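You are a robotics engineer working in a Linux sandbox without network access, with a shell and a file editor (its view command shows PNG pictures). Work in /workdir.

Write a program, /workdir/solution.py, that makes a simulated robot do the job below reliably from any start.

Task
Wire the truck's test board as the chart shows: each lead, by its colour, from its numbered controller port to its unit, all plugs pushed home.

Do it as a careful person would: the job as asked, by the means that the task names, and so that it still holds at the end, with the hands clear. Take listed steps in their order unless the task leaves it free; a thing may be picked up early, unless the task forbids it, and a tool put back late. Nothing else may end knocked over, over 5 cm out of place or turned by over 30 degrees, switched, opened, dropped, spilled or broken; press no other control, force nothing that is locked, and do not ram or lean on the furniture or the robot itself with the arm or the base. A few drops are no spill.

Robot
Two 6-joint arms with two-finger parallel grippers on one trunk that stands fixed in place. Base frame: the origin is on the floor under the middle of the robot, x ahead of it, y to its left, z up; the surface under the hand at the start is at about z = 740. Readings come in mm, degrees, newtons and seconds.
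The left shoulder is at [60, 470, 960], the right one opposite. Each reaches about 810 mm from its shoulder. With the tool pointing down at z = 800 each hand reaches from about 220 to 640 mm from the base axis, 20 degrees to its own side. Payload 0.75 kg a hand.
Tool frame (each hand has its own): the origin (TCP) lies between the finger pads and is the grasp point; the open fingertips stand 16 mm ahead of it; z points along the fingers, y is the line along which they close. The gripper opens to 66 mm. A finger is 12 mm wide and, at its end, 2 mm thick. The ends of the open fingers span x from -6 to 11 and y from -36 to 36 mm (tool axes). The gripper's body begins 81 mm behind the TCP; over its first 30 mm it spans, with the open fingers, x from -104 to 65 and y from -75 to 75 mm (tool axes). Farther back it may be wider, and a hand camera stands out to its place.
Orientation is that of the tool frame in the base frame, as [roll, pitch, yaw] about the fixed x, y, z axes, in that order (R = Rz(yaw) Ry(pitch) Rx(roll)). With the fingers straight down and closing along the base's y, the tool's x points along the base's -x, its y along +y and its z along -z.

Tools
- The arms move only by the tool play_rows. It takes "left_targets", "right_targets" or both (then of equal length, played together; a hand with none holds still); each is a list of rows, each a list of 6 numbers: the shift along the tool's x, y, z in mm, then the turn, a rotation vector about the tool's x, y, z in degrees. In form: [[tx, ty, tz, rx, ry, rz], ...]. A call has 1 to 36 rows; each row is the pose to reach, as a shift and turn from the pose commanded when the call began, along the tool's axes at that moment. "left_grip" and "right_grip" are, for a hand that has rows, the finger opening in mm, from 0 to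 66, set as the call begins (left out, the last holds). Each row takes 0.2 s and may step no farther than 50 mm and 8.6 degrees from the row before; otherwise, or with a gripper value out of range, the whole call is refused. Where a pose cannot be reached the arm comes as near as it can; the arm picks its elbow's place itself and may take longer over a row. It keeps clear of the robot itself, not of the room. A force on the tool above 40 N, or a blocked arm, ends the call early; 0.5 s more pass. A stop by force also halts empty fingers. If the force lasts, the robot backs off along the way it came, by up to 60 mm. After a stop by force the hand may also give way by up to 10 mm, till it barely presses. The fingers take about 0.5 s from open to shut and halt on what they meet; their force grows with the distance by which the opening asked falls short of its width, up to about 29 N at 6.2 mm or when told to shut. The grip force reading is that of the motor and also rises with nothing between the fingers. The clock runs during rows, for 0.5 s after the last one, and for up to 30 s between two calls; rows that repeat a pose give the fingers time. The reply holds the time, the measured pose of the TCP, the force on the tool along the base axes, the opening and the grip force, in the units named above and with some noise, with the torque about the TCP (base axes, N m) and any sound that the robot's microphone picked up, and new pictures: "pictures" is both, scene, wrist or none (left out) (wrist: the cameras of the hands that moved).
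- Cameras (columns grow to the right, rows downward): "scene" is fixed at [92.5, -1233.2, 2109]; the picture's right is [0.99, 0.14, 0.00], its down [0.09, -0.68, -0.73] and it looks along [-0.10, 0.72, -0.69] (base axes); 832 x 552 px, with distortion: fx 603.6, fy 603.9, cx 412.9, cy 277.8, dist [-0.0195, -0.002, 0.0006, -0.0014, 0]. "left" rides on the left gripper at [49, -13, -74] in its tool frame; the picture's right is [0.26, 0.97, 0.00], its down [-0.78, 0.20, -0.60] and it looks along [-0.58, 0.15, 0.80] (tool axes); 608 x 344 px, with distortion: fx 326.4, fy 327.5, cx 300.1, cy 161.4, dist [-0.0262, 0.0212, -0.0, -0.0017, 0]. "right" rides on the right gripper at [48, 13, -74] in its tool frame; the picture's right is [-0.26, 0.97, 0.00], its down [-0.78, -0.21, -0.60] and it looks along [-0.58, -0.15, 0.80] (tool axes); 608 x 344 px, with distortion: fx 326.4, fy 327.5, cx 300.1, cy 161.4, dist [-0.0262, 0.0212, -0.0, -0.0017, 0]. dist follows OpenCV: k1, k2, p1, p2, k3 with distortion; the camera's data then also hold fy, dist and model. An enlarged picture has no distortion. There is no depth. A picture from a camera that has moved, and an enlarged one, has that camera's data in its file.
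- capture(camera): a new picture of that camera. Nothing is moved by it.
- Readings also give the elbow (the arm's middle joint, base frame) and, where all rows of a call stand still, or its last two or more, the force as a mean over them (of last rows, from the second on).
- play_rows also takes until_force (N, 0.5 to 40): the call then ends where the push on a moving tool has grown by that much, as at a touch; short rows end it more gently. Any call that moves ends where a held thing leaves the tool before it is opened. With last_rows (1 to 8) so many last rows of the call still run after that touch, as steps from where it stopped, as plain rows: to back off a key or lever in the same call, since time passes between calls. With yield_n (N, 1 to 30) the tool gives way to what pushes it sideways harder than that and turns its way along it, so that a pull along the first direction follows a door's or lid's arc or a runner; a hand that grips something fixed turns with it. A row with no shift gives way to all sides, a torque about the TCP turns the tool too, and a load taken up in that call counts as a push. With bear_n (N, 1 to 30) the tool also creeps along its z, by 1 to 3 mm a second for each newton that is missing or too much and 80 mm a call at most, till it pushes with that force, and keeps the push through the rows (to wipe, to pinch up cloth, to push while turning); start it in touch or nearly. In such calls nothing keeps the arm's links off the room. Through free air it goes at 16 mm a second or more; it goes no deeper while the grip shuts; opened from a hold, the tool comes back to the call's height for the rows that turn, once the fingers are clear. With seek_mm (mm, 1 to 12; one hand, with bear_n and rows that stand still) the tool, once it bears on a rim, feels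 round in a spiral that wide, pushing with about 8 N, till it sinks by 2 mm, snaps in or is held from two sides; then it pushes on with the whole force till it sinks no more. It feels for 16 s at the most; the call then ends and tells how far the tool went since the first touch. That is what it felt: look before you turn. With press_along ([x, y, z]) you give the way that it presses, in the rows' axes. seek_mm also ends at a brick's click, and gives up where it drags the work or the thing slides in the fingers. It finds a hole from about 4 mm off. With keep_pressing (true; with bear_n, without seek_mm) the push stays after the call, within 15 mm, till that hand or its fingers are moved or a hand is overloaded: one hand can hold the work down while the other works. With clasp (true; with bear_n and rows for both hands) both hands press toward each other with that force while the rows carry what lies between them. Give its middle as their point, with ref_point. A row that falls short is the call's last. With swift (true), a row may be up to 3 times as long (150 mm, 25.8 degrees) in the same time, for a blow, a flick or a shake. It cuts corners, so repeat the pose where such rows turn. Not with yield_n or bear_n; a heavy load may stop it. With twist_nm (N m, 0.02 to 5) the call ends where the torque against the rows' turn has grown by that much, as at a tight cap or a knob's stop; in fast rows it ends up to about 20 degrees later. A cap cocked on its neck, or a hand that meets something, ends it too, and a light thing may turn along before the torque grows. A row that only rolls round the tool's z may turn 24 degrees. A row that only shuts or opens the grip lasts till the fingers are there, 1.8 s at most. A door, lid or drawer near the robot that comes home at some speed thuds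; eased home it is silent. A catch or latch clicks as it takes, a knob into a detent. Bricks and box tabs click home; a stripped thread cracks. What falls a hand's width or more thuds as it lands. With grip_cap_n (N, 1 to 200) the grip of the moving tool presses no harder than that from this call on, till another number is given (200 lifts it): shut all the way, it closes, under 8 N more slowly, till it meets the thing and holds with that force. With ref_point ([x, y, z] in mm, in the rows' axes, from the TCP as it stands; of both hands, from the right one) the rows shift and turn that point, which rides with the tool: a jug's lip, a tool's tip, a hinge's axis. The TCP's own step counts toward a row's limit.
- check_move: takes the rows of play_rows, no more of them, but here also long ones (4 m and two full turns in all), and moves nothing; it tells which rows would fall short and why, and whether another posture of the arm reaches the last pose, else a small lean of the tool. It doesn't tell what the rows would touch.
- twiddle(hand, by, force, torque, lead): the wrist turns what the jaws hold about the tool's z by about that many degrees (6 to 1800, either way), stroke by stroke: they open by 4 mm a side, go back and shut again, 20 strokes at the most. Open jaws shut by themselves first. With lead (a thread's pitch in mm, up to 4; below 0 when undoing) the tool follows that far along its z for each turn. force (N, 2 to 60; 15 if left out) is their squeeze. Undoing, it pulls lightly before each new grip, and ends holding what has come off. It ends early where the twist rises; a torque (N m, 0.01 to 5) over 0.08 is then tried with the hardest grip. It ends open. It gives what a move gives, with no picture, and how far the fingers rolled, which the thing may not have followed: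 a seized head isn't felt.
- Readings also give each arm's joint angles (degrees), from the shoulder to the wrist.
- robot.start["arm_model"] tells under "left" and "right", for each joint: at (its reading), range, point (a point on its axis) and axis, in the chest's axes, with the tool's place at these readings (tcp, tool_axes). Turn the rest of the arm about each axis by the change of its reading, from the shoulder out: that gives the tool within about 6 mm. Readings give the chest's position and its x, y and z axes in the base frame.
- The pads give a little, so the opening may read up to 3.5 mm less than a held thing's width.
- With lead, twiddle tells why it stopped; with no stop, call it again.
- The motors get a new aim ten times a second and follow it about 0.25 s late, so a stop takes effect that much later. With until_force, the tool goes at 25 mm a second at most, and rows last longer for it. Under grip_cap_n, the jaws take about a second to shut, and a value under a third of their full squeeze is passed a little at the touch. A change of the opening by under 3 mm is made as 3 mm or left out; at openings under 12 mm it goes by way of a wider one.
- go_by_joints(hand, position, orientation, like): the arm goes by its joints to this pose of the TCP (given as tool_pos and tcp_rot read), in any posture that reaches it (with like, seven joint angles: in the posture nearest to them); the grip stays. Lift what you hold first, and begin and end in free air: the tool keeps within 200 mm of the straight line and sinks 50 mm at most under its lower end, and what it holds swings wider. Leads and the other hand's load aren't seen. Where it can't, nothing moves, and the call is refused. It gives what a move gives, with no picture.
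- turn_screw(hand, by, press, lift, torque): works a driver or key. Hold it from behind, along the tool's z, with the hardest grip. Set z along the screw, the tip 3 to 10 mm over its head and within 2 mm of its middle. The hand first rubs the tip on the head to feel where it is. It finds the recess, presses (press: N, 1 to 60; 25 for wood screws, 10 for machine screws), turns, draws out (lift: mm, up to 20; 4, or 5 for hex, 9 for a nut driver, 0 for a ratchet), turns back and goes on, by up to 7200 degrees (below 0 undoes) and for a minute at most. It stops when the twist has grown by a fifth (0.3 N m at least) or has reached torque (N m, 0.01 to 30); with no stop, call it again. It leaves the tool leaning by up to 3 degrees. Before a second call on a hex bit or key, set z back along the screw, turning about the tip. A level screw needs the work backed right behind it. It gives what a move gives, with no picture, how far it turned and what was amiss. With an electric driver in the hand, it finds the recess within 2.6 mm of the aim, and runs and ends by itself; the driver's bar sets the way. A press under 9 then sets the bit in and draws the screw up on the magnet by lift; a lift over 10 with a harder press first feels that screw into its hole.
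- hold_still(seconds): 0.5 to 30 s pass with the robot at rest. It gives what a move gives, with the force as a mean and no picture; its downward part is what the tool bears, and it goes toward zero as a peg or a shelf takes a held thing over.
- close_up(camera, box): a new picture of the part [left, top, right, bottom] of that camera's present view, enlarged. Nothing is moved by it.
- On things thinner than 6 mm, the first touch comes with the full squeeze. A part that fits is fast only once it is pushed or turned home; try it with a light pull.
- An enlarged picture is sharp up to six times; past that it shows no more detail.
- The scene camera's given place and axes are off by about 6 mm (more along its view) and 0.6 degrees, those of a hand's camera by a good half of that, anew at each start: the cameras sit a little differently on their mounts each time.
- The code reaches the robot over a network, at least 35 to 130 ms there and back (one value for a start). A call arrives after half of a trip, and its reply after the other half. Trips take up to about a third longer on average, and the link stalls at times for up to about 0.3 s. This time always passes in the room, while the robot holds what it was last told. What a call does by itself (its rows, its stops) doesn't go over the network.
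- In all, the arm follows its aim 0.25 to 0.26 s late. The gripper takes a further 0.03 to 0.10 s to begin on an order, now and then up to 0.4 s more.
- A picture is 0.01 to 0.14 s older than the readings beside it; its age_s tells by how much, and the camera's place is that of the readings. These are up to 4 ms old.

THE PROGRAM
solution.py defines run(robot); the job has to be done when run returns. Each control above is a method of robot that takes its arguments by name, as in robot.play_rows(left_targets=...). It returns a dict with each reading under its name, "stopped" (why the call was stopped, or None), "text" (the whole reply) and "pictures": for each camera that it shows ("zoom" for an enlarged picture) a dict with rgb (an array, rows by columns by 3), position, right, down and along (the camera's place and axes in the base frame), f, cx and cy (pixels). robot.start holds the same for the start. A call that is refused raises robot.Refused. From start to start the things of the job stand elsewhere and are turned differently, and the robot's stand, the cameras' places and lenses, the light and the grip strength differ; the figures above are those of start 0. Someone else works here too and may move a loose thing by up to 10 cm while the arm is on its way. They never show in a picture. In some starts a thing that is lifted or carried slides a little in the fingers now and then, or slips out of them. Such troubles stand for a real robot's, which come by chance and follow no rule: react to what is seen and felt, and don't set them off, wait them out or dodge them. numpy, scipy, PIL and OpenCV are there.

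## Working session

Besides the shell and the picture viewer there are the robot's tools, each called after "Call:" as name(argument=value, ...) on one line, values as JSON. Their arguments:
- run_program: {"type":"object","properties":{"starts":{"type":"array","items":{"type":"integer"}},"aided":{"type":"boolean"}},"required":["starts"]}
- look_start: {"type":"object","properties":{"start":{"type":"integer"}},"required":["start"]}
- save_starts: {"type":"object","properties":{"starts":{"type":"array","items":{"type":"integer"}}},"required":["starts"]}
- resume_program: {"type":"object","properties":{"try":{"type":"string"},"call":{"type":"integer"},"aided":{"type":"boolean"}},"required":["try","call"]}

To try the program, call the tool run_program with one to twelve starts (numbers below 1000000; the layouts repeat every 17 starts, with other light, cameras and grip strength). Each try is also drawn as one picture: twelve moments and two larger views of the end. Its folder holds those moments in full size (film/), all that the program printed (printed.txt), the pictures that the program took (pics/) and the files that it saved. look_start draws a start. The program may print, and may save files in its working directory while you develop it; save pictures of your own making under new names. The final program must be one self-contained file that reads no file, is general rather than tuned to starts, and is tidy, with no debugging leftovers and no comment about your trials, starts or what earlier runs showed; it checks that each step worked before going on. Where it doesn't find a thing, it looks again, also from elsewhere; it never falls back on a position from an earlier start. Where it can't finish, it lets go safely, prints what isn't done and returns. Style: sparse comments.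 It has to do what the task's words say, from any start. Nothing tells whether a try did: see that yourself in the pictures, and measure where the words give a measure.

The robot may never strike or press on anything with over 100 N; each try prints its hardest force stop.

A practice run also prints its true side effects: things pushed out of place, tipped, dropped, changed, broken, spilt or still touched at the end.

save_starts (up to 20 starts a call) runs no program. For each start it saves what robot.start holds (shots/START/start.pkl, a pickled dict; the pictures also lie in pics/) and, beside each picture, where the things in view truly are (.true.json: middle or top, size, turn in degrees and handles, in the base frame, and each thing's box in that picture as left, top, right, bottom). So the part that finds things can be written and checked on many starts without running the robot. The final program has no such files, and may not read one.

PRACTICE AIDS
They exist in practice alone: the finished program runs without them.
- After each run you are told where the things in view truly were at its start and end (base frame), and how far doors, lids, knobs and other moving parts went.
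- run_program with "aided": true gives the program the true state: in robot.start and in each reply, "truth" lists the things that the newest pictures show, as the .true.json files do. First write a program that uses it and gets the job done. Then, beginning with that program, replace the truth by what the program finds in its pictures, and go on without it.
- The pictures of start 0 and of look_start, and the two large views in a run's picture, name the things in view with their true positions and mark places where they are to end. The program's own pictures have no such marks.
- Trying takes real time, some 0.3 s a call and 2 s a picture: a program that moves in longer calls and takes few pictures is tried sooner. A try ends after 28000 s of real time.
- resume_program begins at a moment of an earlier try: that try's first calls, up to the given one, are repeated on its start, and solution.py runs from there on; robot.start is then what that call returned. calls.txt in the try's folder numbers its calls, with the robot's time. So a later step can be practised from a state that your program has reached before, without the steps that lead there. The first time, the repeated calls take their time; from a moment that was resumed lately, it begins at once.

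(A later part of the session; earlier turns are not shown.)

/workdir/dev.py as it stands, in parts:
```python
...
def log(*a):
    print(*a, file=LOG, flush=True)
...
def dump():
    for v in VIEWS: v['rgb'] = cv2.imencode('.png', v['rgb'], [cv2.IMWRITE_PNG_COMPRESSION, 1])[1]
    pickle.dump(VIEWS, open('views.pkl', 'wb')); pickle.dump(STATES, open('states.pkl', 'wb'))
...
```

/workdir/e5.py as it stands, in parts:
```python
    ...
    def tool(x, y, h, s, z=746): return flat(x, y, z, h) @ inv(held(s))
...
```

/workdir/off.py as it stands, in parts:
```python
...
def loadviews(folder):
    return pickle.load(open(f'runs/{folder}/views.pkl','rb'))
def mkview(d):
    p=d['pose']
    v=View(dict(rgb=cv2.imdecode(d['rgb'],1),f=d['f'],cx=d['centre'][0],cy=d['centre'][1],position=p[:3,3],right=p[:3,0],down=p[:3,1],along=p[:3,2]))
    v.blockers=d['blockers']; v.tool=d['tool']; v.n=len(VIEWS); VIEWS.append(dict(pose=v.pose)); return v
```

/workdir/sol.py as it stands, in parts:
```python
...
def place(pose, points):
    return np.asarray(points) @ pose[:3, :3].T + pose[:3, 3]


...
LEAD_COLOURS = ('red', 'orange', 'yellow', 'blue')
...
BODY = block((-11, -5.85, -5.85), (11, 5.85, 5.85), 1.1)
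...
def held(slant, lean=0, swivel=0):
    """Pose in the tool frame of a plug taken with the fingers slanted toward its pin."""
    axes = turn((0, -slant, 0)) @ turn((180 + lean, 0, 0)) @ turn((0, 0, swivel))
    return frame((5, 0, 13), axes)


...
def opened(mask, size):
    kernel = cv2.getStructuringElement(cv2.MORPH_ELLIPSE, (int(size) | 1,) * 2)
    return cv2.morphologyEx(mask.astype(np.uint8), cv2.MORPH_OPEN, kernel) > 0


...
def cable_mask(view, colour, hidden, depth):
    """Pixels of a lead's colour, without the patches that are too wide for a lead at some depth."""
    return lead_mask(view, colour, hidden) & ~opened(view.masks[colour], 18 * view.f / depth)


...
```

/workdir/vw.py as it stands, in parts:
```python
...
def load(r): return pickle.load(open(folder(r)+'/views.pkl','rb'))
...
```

View /workdir/v/a.png

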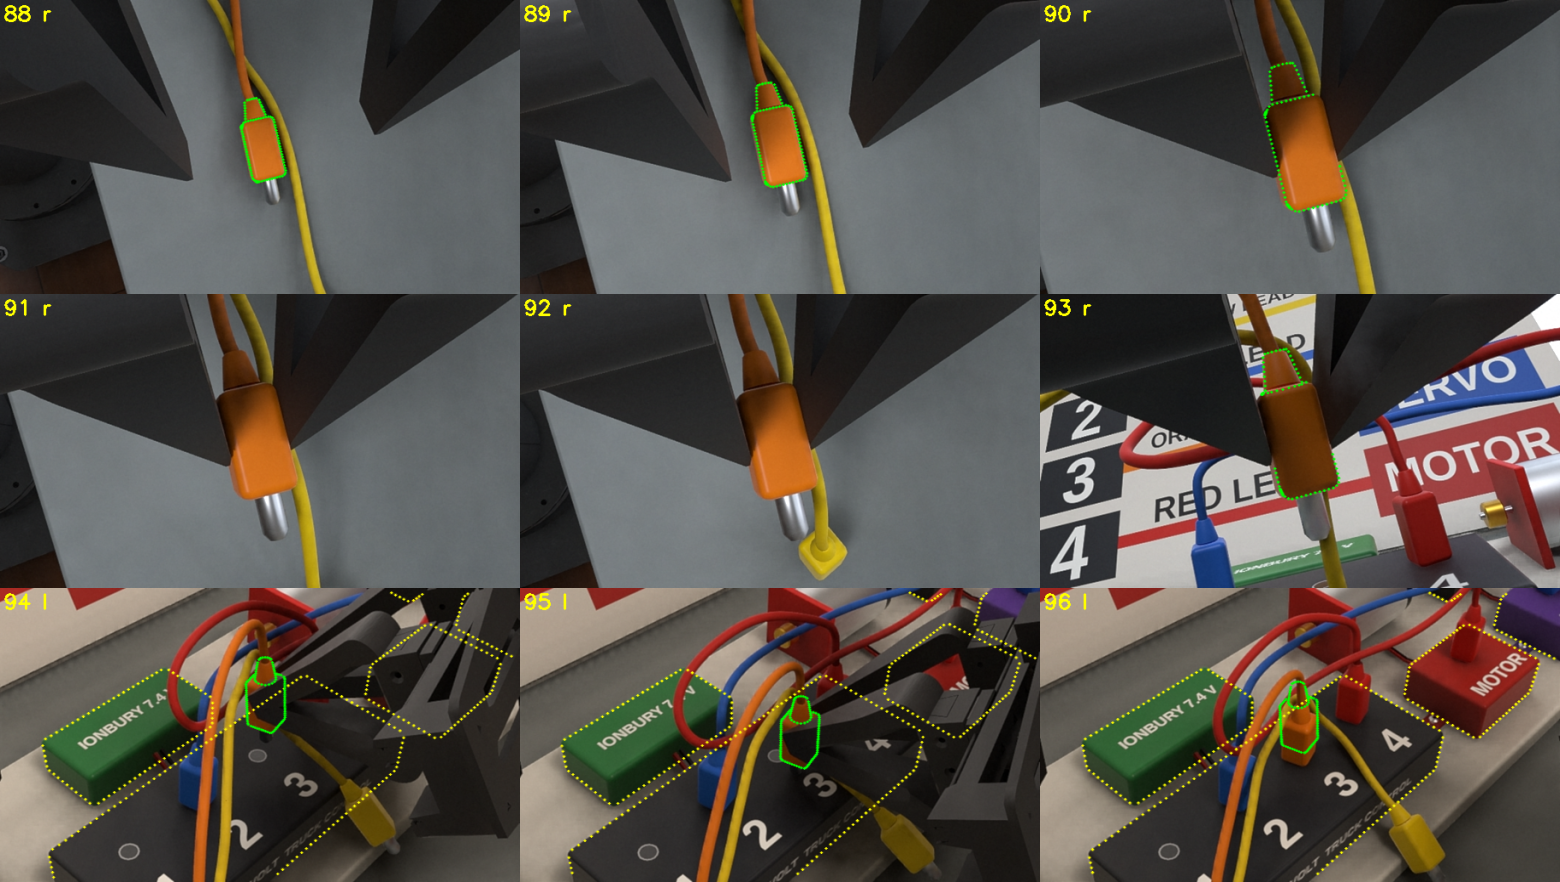

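```bash
cd /workdir && cat off.py; cat p2.py; grep -H "pinches" runs/029*/log.txt runs/030*/log.txt runs/031*/log.txt runs/027*/log.txt| cut -c1-100
```

```text
import pickle,types,time,io,sys
src=open('sol.py').read()+'\n'+open('dev.py').read().replace("open('log.txt', 'w')","sys.stdout")+'\n'+open('dev2.py').read()
exec(src)
class R: pass
def setq(job,arm,q,gap=None):
    r=job.link.readings=dict(job.link.readings)
    read=q-arm.offsets; p=arm.forward(read)
    r[arm.name+'_joint angles']=np.insert(read,2,0).tolist(); r[arm.name+'_tool_pos']=p[:3,3].tolist()
    r[arm.name+'_tcp_rot']=[heading((p[2,2],p[2,1])),-np.degrees(np.arcsin(p[2,0])),heading(p[:2,0])]
    if gap is not None: r[arm.name+'_finger_gap']=gap
def offline(folder,n):
    start=int(folder.split('start')[1])%17
    r=R(); r.start=pickle.load(open(f'shots/{start}/start.pkl','rb')); r.Refused=Exception
    top,arms=pickle.load(open(f'runs/{folder}/states.pkl','rb'))[n]
    job=Job(r); job.__dict__.update(unplain(top,job))
    for a,d in zip(job.arms,arms):
        a.__dict__.update(d); setq(job,a,a.command+a.offsets+a.lags(a.command+a.offsets).mean(0))
    return job
def loadviews(folder):
    return pickle.load(open(f'runs/{folder}/views.pkl','rb'))
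def mkview(d):
    p=d['pose']
    v=View(dict(rgb=cv2.imdecode(d['rgb'],1),f=d['f'],cx=d['centre'][0],cy=d['centre'][1],position=p[:3,3],right=p[:3,0],down=p[:3,1],along=p[:3,2]))
    v.blockers=d['blockers']; v.tool=d['tool']; v.n=len(VIEWS); VIEWS.append(dict(pose=v.pose)); return v
# ---------------------------------------------------------------- pictures

Fit = namedtuple('Fit', 'x pose covariance support count')


class View:
    """An undistorted picture with the pose of its camera."""

    def __init__(self, picture):
        self.rgb, self.f = picture['rgb'], picture['f']
        self.centre = np.array([picture['cx'], picture['cy']])
        axes = np.column_stack([picture['right'], picture['down'], picture['along']])
        self.pose = frame(picture['position'], turn(turn_of(axes)))
        if np.any(picture.get('dist', 0)):
            ideal = np.array([[self.f, 0, picture['cx']], [0, self.f, picture['cy']], [0, 0, 1]])
            lens = ideal.copy()
            lens[1, 1] = picture['fy']
            self.rgb = cv2.undistort(self.rgb, lens, np.array(picture['dist']), None, ideal)
        soft = cv2.GaussianBlur(self.rgb.astype(np.float32), (0, 0), .8)
        self.tone = np.sqrt(soft + 4)
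        hue, strength, light = cv2.split(cv2.cvtColor(soft / 255, cv2.COLOR_RGB2HSV))
        ridge = cv2.morphologyEx(strength, cv2.MORPH_TOPHAT, np.ones((17, 17)))
        thin = (ridge > .2) & (strength > .38) & (light > .55)  # blur pales what is thin
        strength = np.where(light > .1, strength, 0)
        self.masks = {name: ((hue - low) % 360 < high - low) & (thin | (strength > least))
                      for name, (low, high, least) in HUES.items()}
        self.bright = light > .33
        self.masks['dark'] = (light < .5) & ((strength < .4) | (light < .15))
        self.size = np.array(hue.shape[::-1])
        self.blockers, self.silhouette = [], False
        self.veil = np.zeros(hue.shape, bool)  # pixels of things that may hide what is looked for

    @property
    def eye(self):
        return self.pose[:3, 3]

    def displace(self, motion):
        self.pose = motion @ self.pose
        self.blockers = [place(motion, points) for points in self.blockers]

    def depth(self, points):
        return (points - self.eye) @ self.pose[:3, 2]

    def pixel(self, points):
        local = (points - self.eye) @ self.pose[:3, :3]
        return local[..., :2] / np.maximum(local[..., 2:], 1) * self.f + self.centre

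    def on_level(self, pixel, z):
        """Where the ray through a pixel meets a level plane, or None."""
        ray = self.pose[:3, :3] @ np.r_[(pixel - self.centre) / self.f, 1]
        return self.eye + ray * (z - self.eye[2]) / ray[2] if ray[2] < -.15 else None

    def inside(self, pixels, margin=0):
        return np.all((pixels >= margin) & (pixels <= self.size - 1 - margin), axis=-1)

    @staticmethod
    def sample(image, pixels):
        grid = pixels.reshape(-1, pixels.shape[-2], 2).astype(np.float32)
        values = cv2.remap(image.astype(np.float32), grid, None, cv2.INTER_LINEAR,
                           borderMode=cv2.BORDER_REPLICATE)
        return values.reshape(pixels.shape[:-1] + image.shape[2:])

    def paint(self, shapes):
        """Numbers each pixel by the last of these convex shapes that covers it."""
        canvas = np.zeros(self.size[::-1], np.uint8)
        for number, points in enumerate(shapes, 1):
            if self.depth(points).min() > 5:
                hull = cv2.convexHull((self.pixel(points) * 8).round().astype(np.int32))
                cv2.fillConvexPoly(canvas, hull, number, shift=3)
        return canvas

    def outline(self, solids, pose, step):
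        """Points on the solids' visible silhouettes, with their outward normals and colours."""
        solids = sorted(solids, key=lambda s: -norm(place(pose, s.points.mean(0)) - self.eye))
        shapes = [place(pose, s.points) for s in solids]
        canvas = np.where(self.veil, 255, self.paint(shapes + self.blockers))
        points, normals, colours = [], [], []
        for number, (solid, shape) in enumerate(zip(solids, shapes), 1):
            if self.depth(shape).min() <= 5:
                continue
            pixels = self.pixel(shape)
            hull = cv2.convexHull(pixels.astype(np.float32), returnPoints=False).ravel()
            for a, b in zip(hull, np.roll(hull, -1)):
                edge = pixels[b] - pixels[a]
                count = int(norm(shape[b] - shape[a]) / step + .5)
                if count == 0 or norm(edge) < 2:
                    continue
                normal = np.array([edge[1], -edge[0]]) / norm(edge)
                part = (np.arange(count)[:, None] + .5) / count
                line = solid.points[a] + part * (solid.points[b] - solid.points[a])
                at = self.pixel(place(pose, line))
                line, at = line[self.inside(at, 5)], at[self.inside(at, 5)]
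                within, beyond = ((at + d * normal).round().astype(int) for d in (-1.5, 2.5))
                seen = ((canvas[within[:, 1], within[:, 0]] == number)
                        & (canvas[beyond[:, 1], beyond[:, 0]] < (1 if self.silhouette else number)))
                points += list(line[seen])
                normals += [normal] * seen.sum()
                colours += [solid.colour] * seen.sum()
        return np.reshape(points, (-1, 3)), np.reshape(normals, (-1, 2)), colours

    def edge_strength(self, pixels, normals, colours):
        """How much each of the pixels (a row for each normal) looks like the rim of its colour."""
        across = normals[:, None]
        step = self.sample(self.tone, pixels + across) - self.sample(self.tone, pixels - across)
        strength = np.minimum(norm(step, axis=-1), 6 + norm(step, axis=-1) / 10)
        for colour in set(colours):
            rows = np.array([c == colour for c in colours])
            mask, at, out = self.masks[colour], pixels[rows], 2.5 * across[rows]
            spill = self.sample(mask, at + out) * (1 if self.silhouette else .5)
            strength[rows] *= self.sample(mask, at - out) * (1 - spill)
        return strength * self.inside(pixels, 3) * (1 - self.sample(self.veil, pixels + 2 * across))

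    def find_edges(self, pixels, normals, colours, reach):
        offsets = np.arange(-reach - .5, reach + .75, .5)
        lines = pixels[:, None] + offsets[:, None] * normals[:, None]
        strength = self.edge_strength(lines, normals, colours)
        best = (strength * (1 - .4 * (offsets / reach) ** 2))[:, 1:-1].argmax(1) + 1
        before, peak, after = (strength[np.arange(len(best)), best + k] for k in (-1, 0, 1))
        fine = np.clip((before - after) / np.minimum(before - 2 * peak + after, -1e-6), -2, 2)
        return pixels + (offsets[best] + fine / 4)[:, None] * normals, peak > .7

    def find_ring(self, pose, socket):
        """The pixel of a socket's light ring, looked for near its expected place."""
        spot = place(pose, socket)
        steps = np.arange(-11, 11.1, .25)
        patch = np.stack(np.meshgrid(steps, steps, [0.], indexing='ij'), -1)[:, :, 0]
        pixels = self.pixel(place(pose, socket + patch))
        coarse = self.f * (self.eye - spot)[2] < .4 * self.depth(spot) ** 2
        if coarse or not self.inside(pixels).all():
            return None
        radius = norm(patch, axis=-1)[20:-20, 20:-20]
        ring = np.exp(-.5 * ((radius - RING_RADIUS) / .55) ** 2).astype(np.float32)
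        score = cv2.matchTemplate(self.sample(self.rgb.min(2), pixels), ring, cv2.TM_CCOEFF_NORMED)
        score = cv2.resize(score, None, fx=5, fy=5, interpolation=cv2.INTER_CUBIC)
        shift = (np.array(np.unravel_index(score.argmax(), score.shape)) - 2) / 20 - 5
        return self.pixel(place(pose, socket + np.r_[shift, 0])) if score.max() > .55 else None

    def best_shift(self, solids, pose, step, reach):
        """The picture shift, up to reach pixels, that lays the solids' outline best on edges."""
        points, normals, colours = self.outline(solids, pose, step)
        if len(points) == 0:
            return np.zeros(2)
        steps = np.arange(-reach, reach + .1, 1.5)
        shifts = np.stack(np.meshgrid(steps, steps), -1).reshape(-1, 2)
        pixels = self.pixel(place(pose, points))[:, None] + shifts
        score = np.minimum(self.edge_strength(pixels, normals, colours), 2.5).sum(0)
        return shifts[(score * (1 - .15 * (norm(shifts, axis=1) / reach) ** 2)).argmax()]

    def fit(self, solids, where, sigma, step, reaches, search=0, rings=()):
        """Finds the x that lays the solids, at the pose where(x), on the picture's edges."""
        x = np.zeros(len(sigma))
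        shift = self.best_shift(solids, where(x), step, search) if search else 0
        for reach in reaches:
            pose = where(x)
            points, normals, colours = self.outline(solids, pose, step)
            if len(points) < 12:
                return Fit(x, pose, None, 0., 0)
            edges, found = self.find_edges(self.pixel(place(pose, points)) + shift,
                                           normals, colours, reach)
            marks = [(ring, self.find_ring(pose, ring)) for ring in rings if reach < 8]
            marks = [mark for mark in marks if mark[1] is not None]
            shift = 0

            def residuals(x):
                pose = where(x)
                off = ((self.pixel(place(pose, points)) - edges) * normals).sum(1)[found]
                return np.concatenate([off] + [self.pixel(place(pose, ring)) - at
                                               for ring, at in marks for _ in range(6)])

            x, covariance = estimate(residuals, sigma, x, outlier=max(.8, reach / 3))
        tolerance = 1 + .3 * self.f / self.depth(place(pose, points)).mean()
        count = int((np.abs(residuals(x)[:found.sum()]) < tolerance).sum())
        return Fit(x, where(x), covariance, count / len(points), count)

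    def about_camera(self, pose):
        return lambda x: self.pose @ nudge(x) @ inv(self.pose) @ pose

    def blobs(self, mask, least_area):
        _, _, stats, centres = cv2.connectedComponentsWithStats(mask.astype(np.uint8))
        order = np.argsort(-stats[1:, 4]) + 1
        return [(centres[i], stats[i]) for i in order if stats[i, 4] >= least_area]


def opened(mask, size):
    kernel = cv2.getStructuringElement(cv2.MORPH_ELLIPSE, (int(size) | 1,) * 2)
    return cv2.morphologyEx(mask.astype(np.uint8), cv2.MORPH_OPEN, kernel) > 0


runs/029_start38/log.txt:[298 v90] pinches False
runs/029_start39/log.txt:[314 v92] pinches False
runs/029_start39/log.txt:[460 v122] pinches False
runs/029_start43/log.txt:[356 v102] pinches True
runs/029_start43/log.txt:[367 v105] pinches True
runs/029_start43/log.txt:[378 v108] pinches True
runs/029_start43/log.txt:[401 v115] pinches True
runs/029_start43/log.txt:[412 v118] pinches True
runs/029_start43/log.txt:[441 v126] pinches True
runs/029_start43/log.txt:[452 v129] pinches True
runs/029_start43/log.txt:[463 v132] pinches True
runs/029_start43/log.txt:[486 v139] pinches True
runs/029_start43/log.txt:[497 v142] pinches True
runs/029_start43/log.txt:[526 v150] pinches False
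runs/029_start44/log.txt:[195 v65] pinches True
runs/029_start44/log.txt:[206 v68] pinches False
runs/029_start44/log.txt:[360 v104] pinches False
runs/029_start45/log.txt:[262 v78] pinches False
runs/029_start46/log.txt:[407 v110] pinches True
runs/029_start46/log.txt:[418 v113] pinches True
runs/029_start46/log.txt:[444 v120] pinches True
runs/029_start46/log.txt:[470 v127] pinches True
runs/029_start46/log.txt:[481 v130] pinches True
runs/029_start46/log.txt:[492 v133] pinches True
runs/029_start47/log.txt:[284 v87] pinches True
runs/029_start47/log.txt:[295 v90] pinches True
runs/029_start48/log.txt:[350 v101] pinches False
runs/031_start49/log.txt:[236 v72] pinches False
runs/031_start52/log.txt:[199 v64] pinches False
runs/031_start52/log.txt:[248 v74] pinches False
runs/031_start55/log.txt:[312 v92] pinches False
runs/031_start56/log.txt:[311 v92] pinches False
runs/031_start56/log.txt:[401 v109] pinches False
runs/031_start64/log.txt:[235 v72] pinches False
runs/027_start28/log.txt:[235 v65] pinches False
runs/027_start29/log.txt:[628 v189] pinches False
runs/027_start30/log.txt:[232 v62] pinches False
runs/027_start31/log.txt:[314 v86] pinches False
runs/027_start32/log.txt:[226 v64] pinches False
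runs/027_start35/log.txt:[207 v59] pinches False
```

```bash
cd /workdir && cat > t6.py <<'EOF'
exec(open('off.py').read())
import re,glob
tiles=[]
for f in sorted(glob.glob('runs/029*/log.txt')+glob.glob('runs/031*/log.txt')):
    folder=f.split('/')[1]; lines=open(f).read().splitlines(); V=None
    for i,l in enumerate(lines):
        m=re.match(r'\[(\d+) v(\d+)\] pinches (\w+)',l)
        if not m: continue
        colour=[re.search(r'close_look (\w+)\(',x) for x in lines[:i] if 'close_look' in x][-1].group(1)
        V=V or loadviews(folder); k=int(m.group(2))
        pickle.dump((colour,m.group(3),V[k-1],V[k]),open(f'pinch/{folder}_{k}.pkl','wb'))
EOF
mkdir -p pinch && python t6.py | grep -v "^\[" ; cat > t7.py <<'EOF'
exec(open('off.py').read())
import glob
tiles=[]
for f in sorted(glob.glob('pinch/*.pkl')):
    colour,res,a,b=pickle.load(open(f,'rb')); out=[]
    vs=[mkview(a),mkview(b)]
    grip=held(28)
    for size in (3.2,2.8,2.4,2.0,0):
        riding=True
        for view in vs:
            depth=view.depth(place(view.tool,grip[:3,3])); hidden=[place(view.tool@grip,BODY)]
            riding&=np.array([opened(cable_mask(view,o,hidden,depth),size*view.f/depth) for o in LEAD_COLOURS if o!=colour])
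        out.append(round(riding.sum()*(depth/view.f)**2))
    print(f[6:-4],colour,res,out,round(depth),round(view.f/depth,1))
    t=np.hstack([cv2.resize(v.rgb[:,150:460],(155,172)) for v in vs]).copy()
    cv2.putText(t,f[15:-4]+' '+res[0]+' '+str(out[0]),(2,14),0,.5,(255,255,255),1); tiles.append(t)
while len(tiles)%5: tiles.append(0*tiles[0])
cv2.imwrite('v/a.png',np.vstack([np.hstack(tiles[i:i+5]) for i in range(0,len(tiles),5)])[...,::-1])
EOF
python t7.py | grep -v "^\["
```

```text
029_start38_90 orange False [0, 0, 0, 49, 56] 97 6.0
029_start39_122 yellow False [53, 53, 53, 60, 68] 103 5.7
029_start39_92 orange False [0, 0, 36, 57, 66] 102 5.7
029_start43_102 blue True [0, 0, 0, 0, 0] 93 6.3
029_start43_105 blue True [0, 0, 0, 0, 0] 93 6.2
029_start43_108 blue True [0, 0, 0, 0, 0] 93 6.2
029_start43_115 blue True [0, 0, 0, 0, 0] 93 6.2
029_start43_118 blue True [0, 0, 0, 0, 0] 93 6.2
029_start43_126 blue True [0, 0, 0, 0, 0] 93 6.2
029_start43_129 blue True [0, 0, 0, 0, 0] 93 6.2
029_start43_132 blue True [0, 0, 0, 0, 0] 93 6.2
029_start43_139 blue True [0, 0, 0, 0, 0] 93 6.3
029_start43_142 blue True [0, 0, 0, 0, 0] 93 6.3
029_start43_150 blue False [0, 0, 0, 0, 0] 93 6.2
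029_start44_104 red False [0, 0, 0, 2, 46] 97 6.0
029_start44_65 blue True [37, 38, 38, 43, 57] 97 6.0
029_start44_68 blue False [25, 26, 26, 33, 34] 97 6.0
029_start45_78 red False [0, 0, 0, 0, 0] 105 5.5
029_start46_110 red True [91, 91, 96, 105, 118] 100 5.8
029_start46_113 red True [96, 96, 101, 112, 123] 100 5.8
029_start46_120 red True [99, 109, 115, 117, 125] 101 5.8
029_start46_127 red True [90, 91, 96, 96, 97] 100 5.8
029_start46_130 red True [88, 88, 96, 96, 97] 100 5.8
029_start46_133 red True [97, 98, 109, 113, 114] 100 5.8
029_start47_87 red True [39, 42, 168, 173, 174] 105 5.6
029_start47_90 red True [42, 53, 203, 205, 207] 104 5.6
029_start48_101 blue False [0, 0, 0, 0, 0] 98 6.0
031_start49_72 red False [0, 0, 0, 1, 1] 98 6.0
031_start52_64 yellow False [6, 7, 7, 18, 20] 91 6.4
031_start52_74 yellow False [0, 0, 0, 0, 27] 91 6.4
031_start55_92 orange False [0, 0, 44, 44, 45] 101 5.8
031_start56_109 yellow False [0, 13, 21, 25, 43] 102 5.7
031_start56_92 orange False [0, 84, 85, 87, 95] 103 5.7
031_start64_72 red False [0, 0, 1, 16, 16] 90 6.5
```

View /workdir/v/a.png

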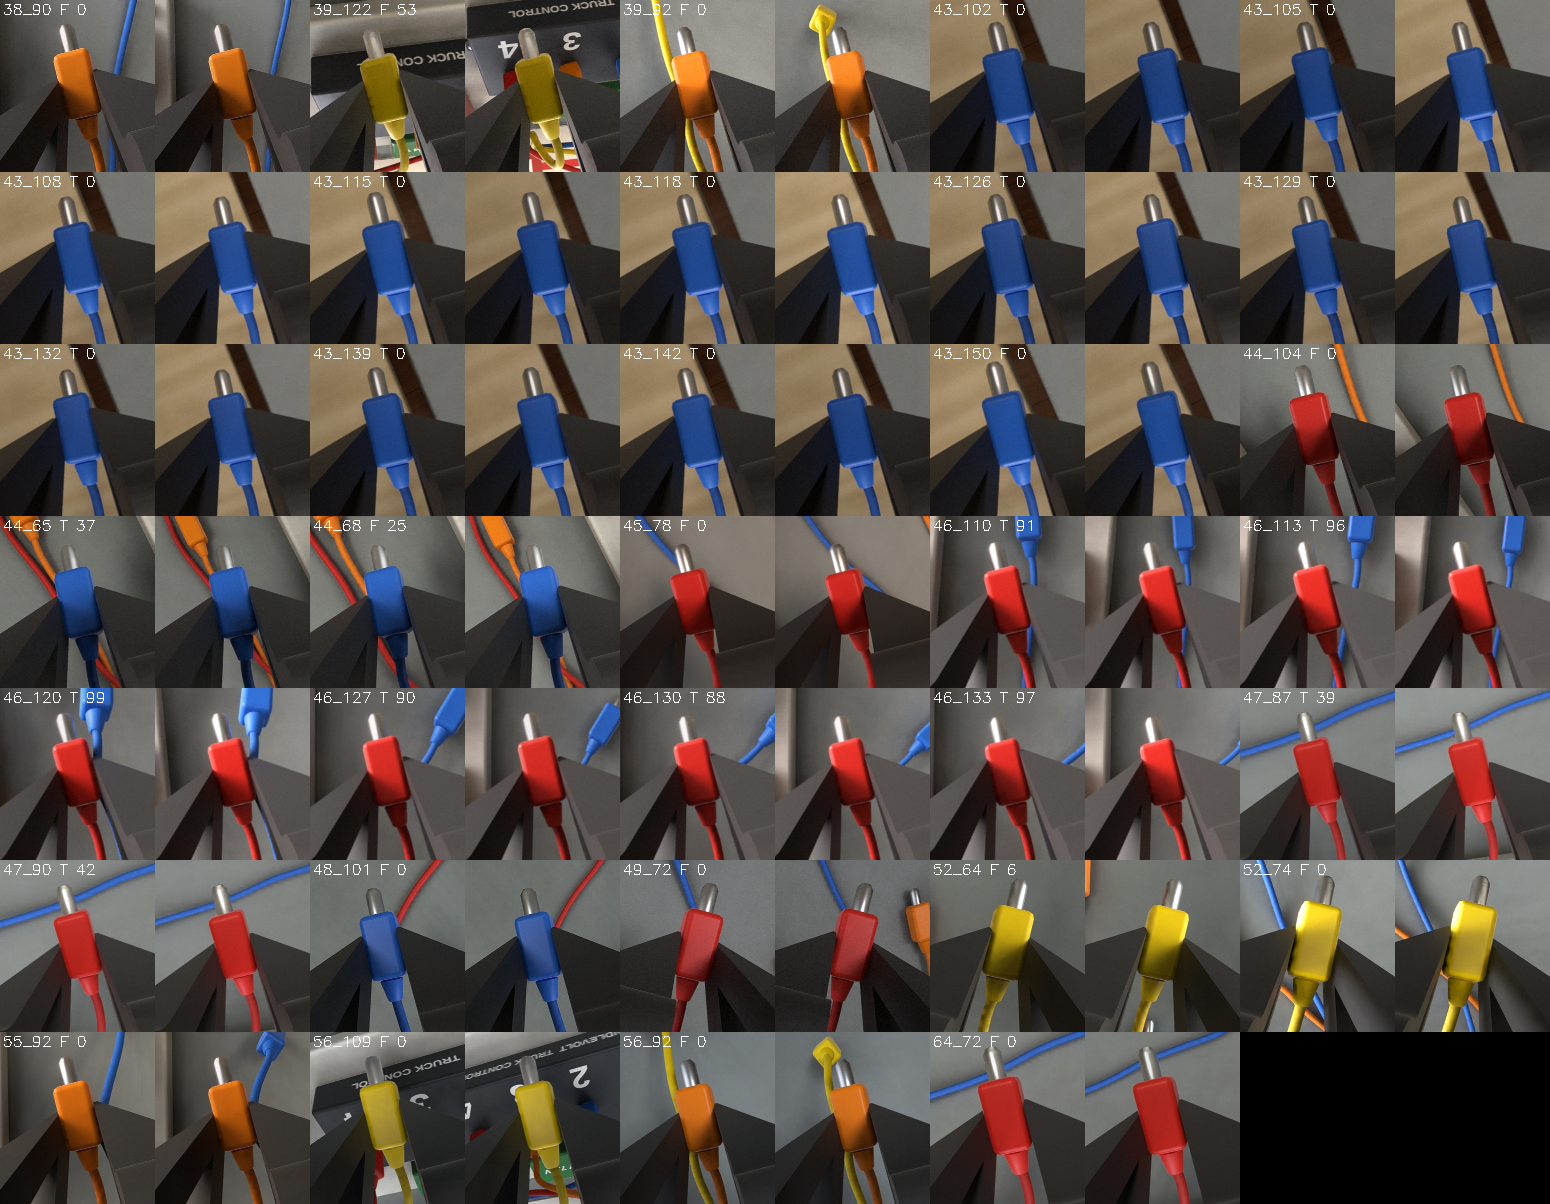

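```bash
cd /workdir && awk '/^\[(4[3-9][0-9]|5[0-7][0-9]) /' runs/031_start54/log.txt | grep -E "plan|grip|carry|lay_down|take|close_look|move" | cut -c1-130 | head -48; grep -E "read_chart" runs/031_start5[45]/log.txt | cut -c1-90; python vw.py 031_start54 4 400 117 119 120 122 123 125 126 128 129 132 135 138 2>&1 | grep -v "^\["; cp v/a.png v/b.png; python vw.py 031_start54 3 520 24-29 2>&1 | grep -v "^\["
```

```text
[430 v115] move True r [533.  67. 805.] err [-0.7  0.9  0.8]
[436 v115] grip 22 21.9 0.1
[437 v115] move True r [521.  62. 801.] err [0.3 1.2 0.8]
[438 v115] move True r [477.  42. 823.] err [-0.5 -0.  -0.2]
[439 v115] move True r [441.  25. 853.] err [ 0.3 -0.9 -1.6]
[443 v116] move True r [441.  24. 930.] err [-1.3  0.1  0.3]
[445 v117] plan -12.8 l blue(402,203,746 143 s0.84) (14, 0, 0) ->(array([283., -17.]), -160); 31
[449 v117] move True l [399. 206. 817.] err [-0.4 -0.9  0.8]
[450 v118] close_look blue(404,205,741 146 s0.90) 0.88/59 0.91/95 
[451 v118] move True l [406. 204. 781.] err [1.1 0.1 0.3]
[452 v119] close_look blue(404,205,741 145 s0.91) 0.93/63 0.95/100 
[453 v119] move True l [411. 201. 765.] err [-0.1  0.7  0.1]
[454 v119] move True l [411. 201. 753.] err [0.6 0.1 2.5]
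[455 v119] grip 0 11.1 26.2
[456 v119] move True l [412. 200. 770.] err [-0.9  0.6 -0.6]
[456 v119] take True
[457 v119] move True l [412. 200. 835.] err [ 0.3 -0.4  0.1]
[458 v119] carry True [59. 48. 63. 14. 73. 75.] 10.9
[459 v119] move True l [291. -15. 760.] err [-0.   0.4 -1.2]
[460 v119] grip 26 25.8 0.1
[461 v119] move True l [291. -14. 930.] err [-0.4  0.8  0.8]
[461 v119] lay_down
[463 v120] plan -14.3 l blue(346,39,745 -143 s0.83) (14, 0, 0) ->(array([283., -17.]), -160); 102
[465 v120] move True l [343.  36. 817.] err [ 1.4 -0.5  1.4]
[466 v121] close_look blue(347,39,743 -144 s0.88) 0.87/58 0.86/89 
[467 v121] move True l [349.  41. 783.] err [ 0.6 -0.1  0.8]
[468 v122] close_look blue(347,39,743 -144 s0.90) 0.84/57 0.90/95 
[469 v122] move True l [354.  44. 767.] err [-0.7  0.4  0.5]
[470 v122] move True l [354.  44. 755.] err [-0.5  0.9  0.4]
[471 v122] grip 0 10.9 25.9
[472 v122] move True l [354.  44. 770.] err [ 0.3  1.3 -1.1]
[472 v122] take True
[473 v122] move True l [355.  45. 835.] err [-0.3  1.  -0.3]
[474 v122] carry True [59. 48. 63. 14. 72. 75.] 10.9
[475 v122] move True l [291. -15. 760.] err [ 0.2 -1.6  0.4]
[476 v122] grip 26 25.8 0.0
[477 v122] move True l [291. -16. 930.] err [ 0.1 -0.1  0.1]
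[477 v122] lay_down
[479 v123] plan -12.0 r blue(337,34,746 -145 s0.80) (-14, 0, 0) ->(array([330., -99.]), -140); 116
[483 v123] move True r [306.  12. 819.] err [ 1.1 -0.6  1.2]
[484 v124] close_look blue(340,34,743 -146 s0.82) 0.88/57 0.90/92 
[485 v124] move True r [325.  24. 785.] err [ 0.4 -1.4 -0.7]
[486 v125] close_look blue(340,34,743 -146 s0.83) 0.91/61 0.92/93 
[487 v125] move True r [341.  35. 769.] err [ 0.1  0.2 -0.1]
[488 v125] move True r [341.  35. 757.] err [0.1 0.1 1.1]
[489 v125] grip 0 10.9 26.5
[490 v125] move True r [341.  36. 772.] err [-1.2 -1.6 -1.3]
[490 v125] take True
runs/031_start54/log.txt:[54 v24] read_chart None
runs/031_start54/log.txt:[58 v25] read_chart {'yellow': (1, 'green'), 'blue': (2, 'purple'
runs/031_start54/log.txt:[62 v26] read_chart None
runs/031_start54/log.txt:[66 v27] read_chart None
runs/031_start54/log.txt:[70 v28] read_chart {'yellow': (1, 'green'), 'blue': (2, 'purple'
runs/031_start55/log.txt:[54 v24] read_chart None
runs/031_start55/log.txt:[58 v25] read_chart {'yellow': (1, 'green'), 'blue': (2, 'purple'
runs/031_start55/log.txt:[62 v26] read_chart None
runs/031_start55/log.txt:[66 v27] read_chart None
runs/031_start55/log.txt:[70 v28] read_chart {'yellow': (1, 'green'), 'blue': (2, 'purple'
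```

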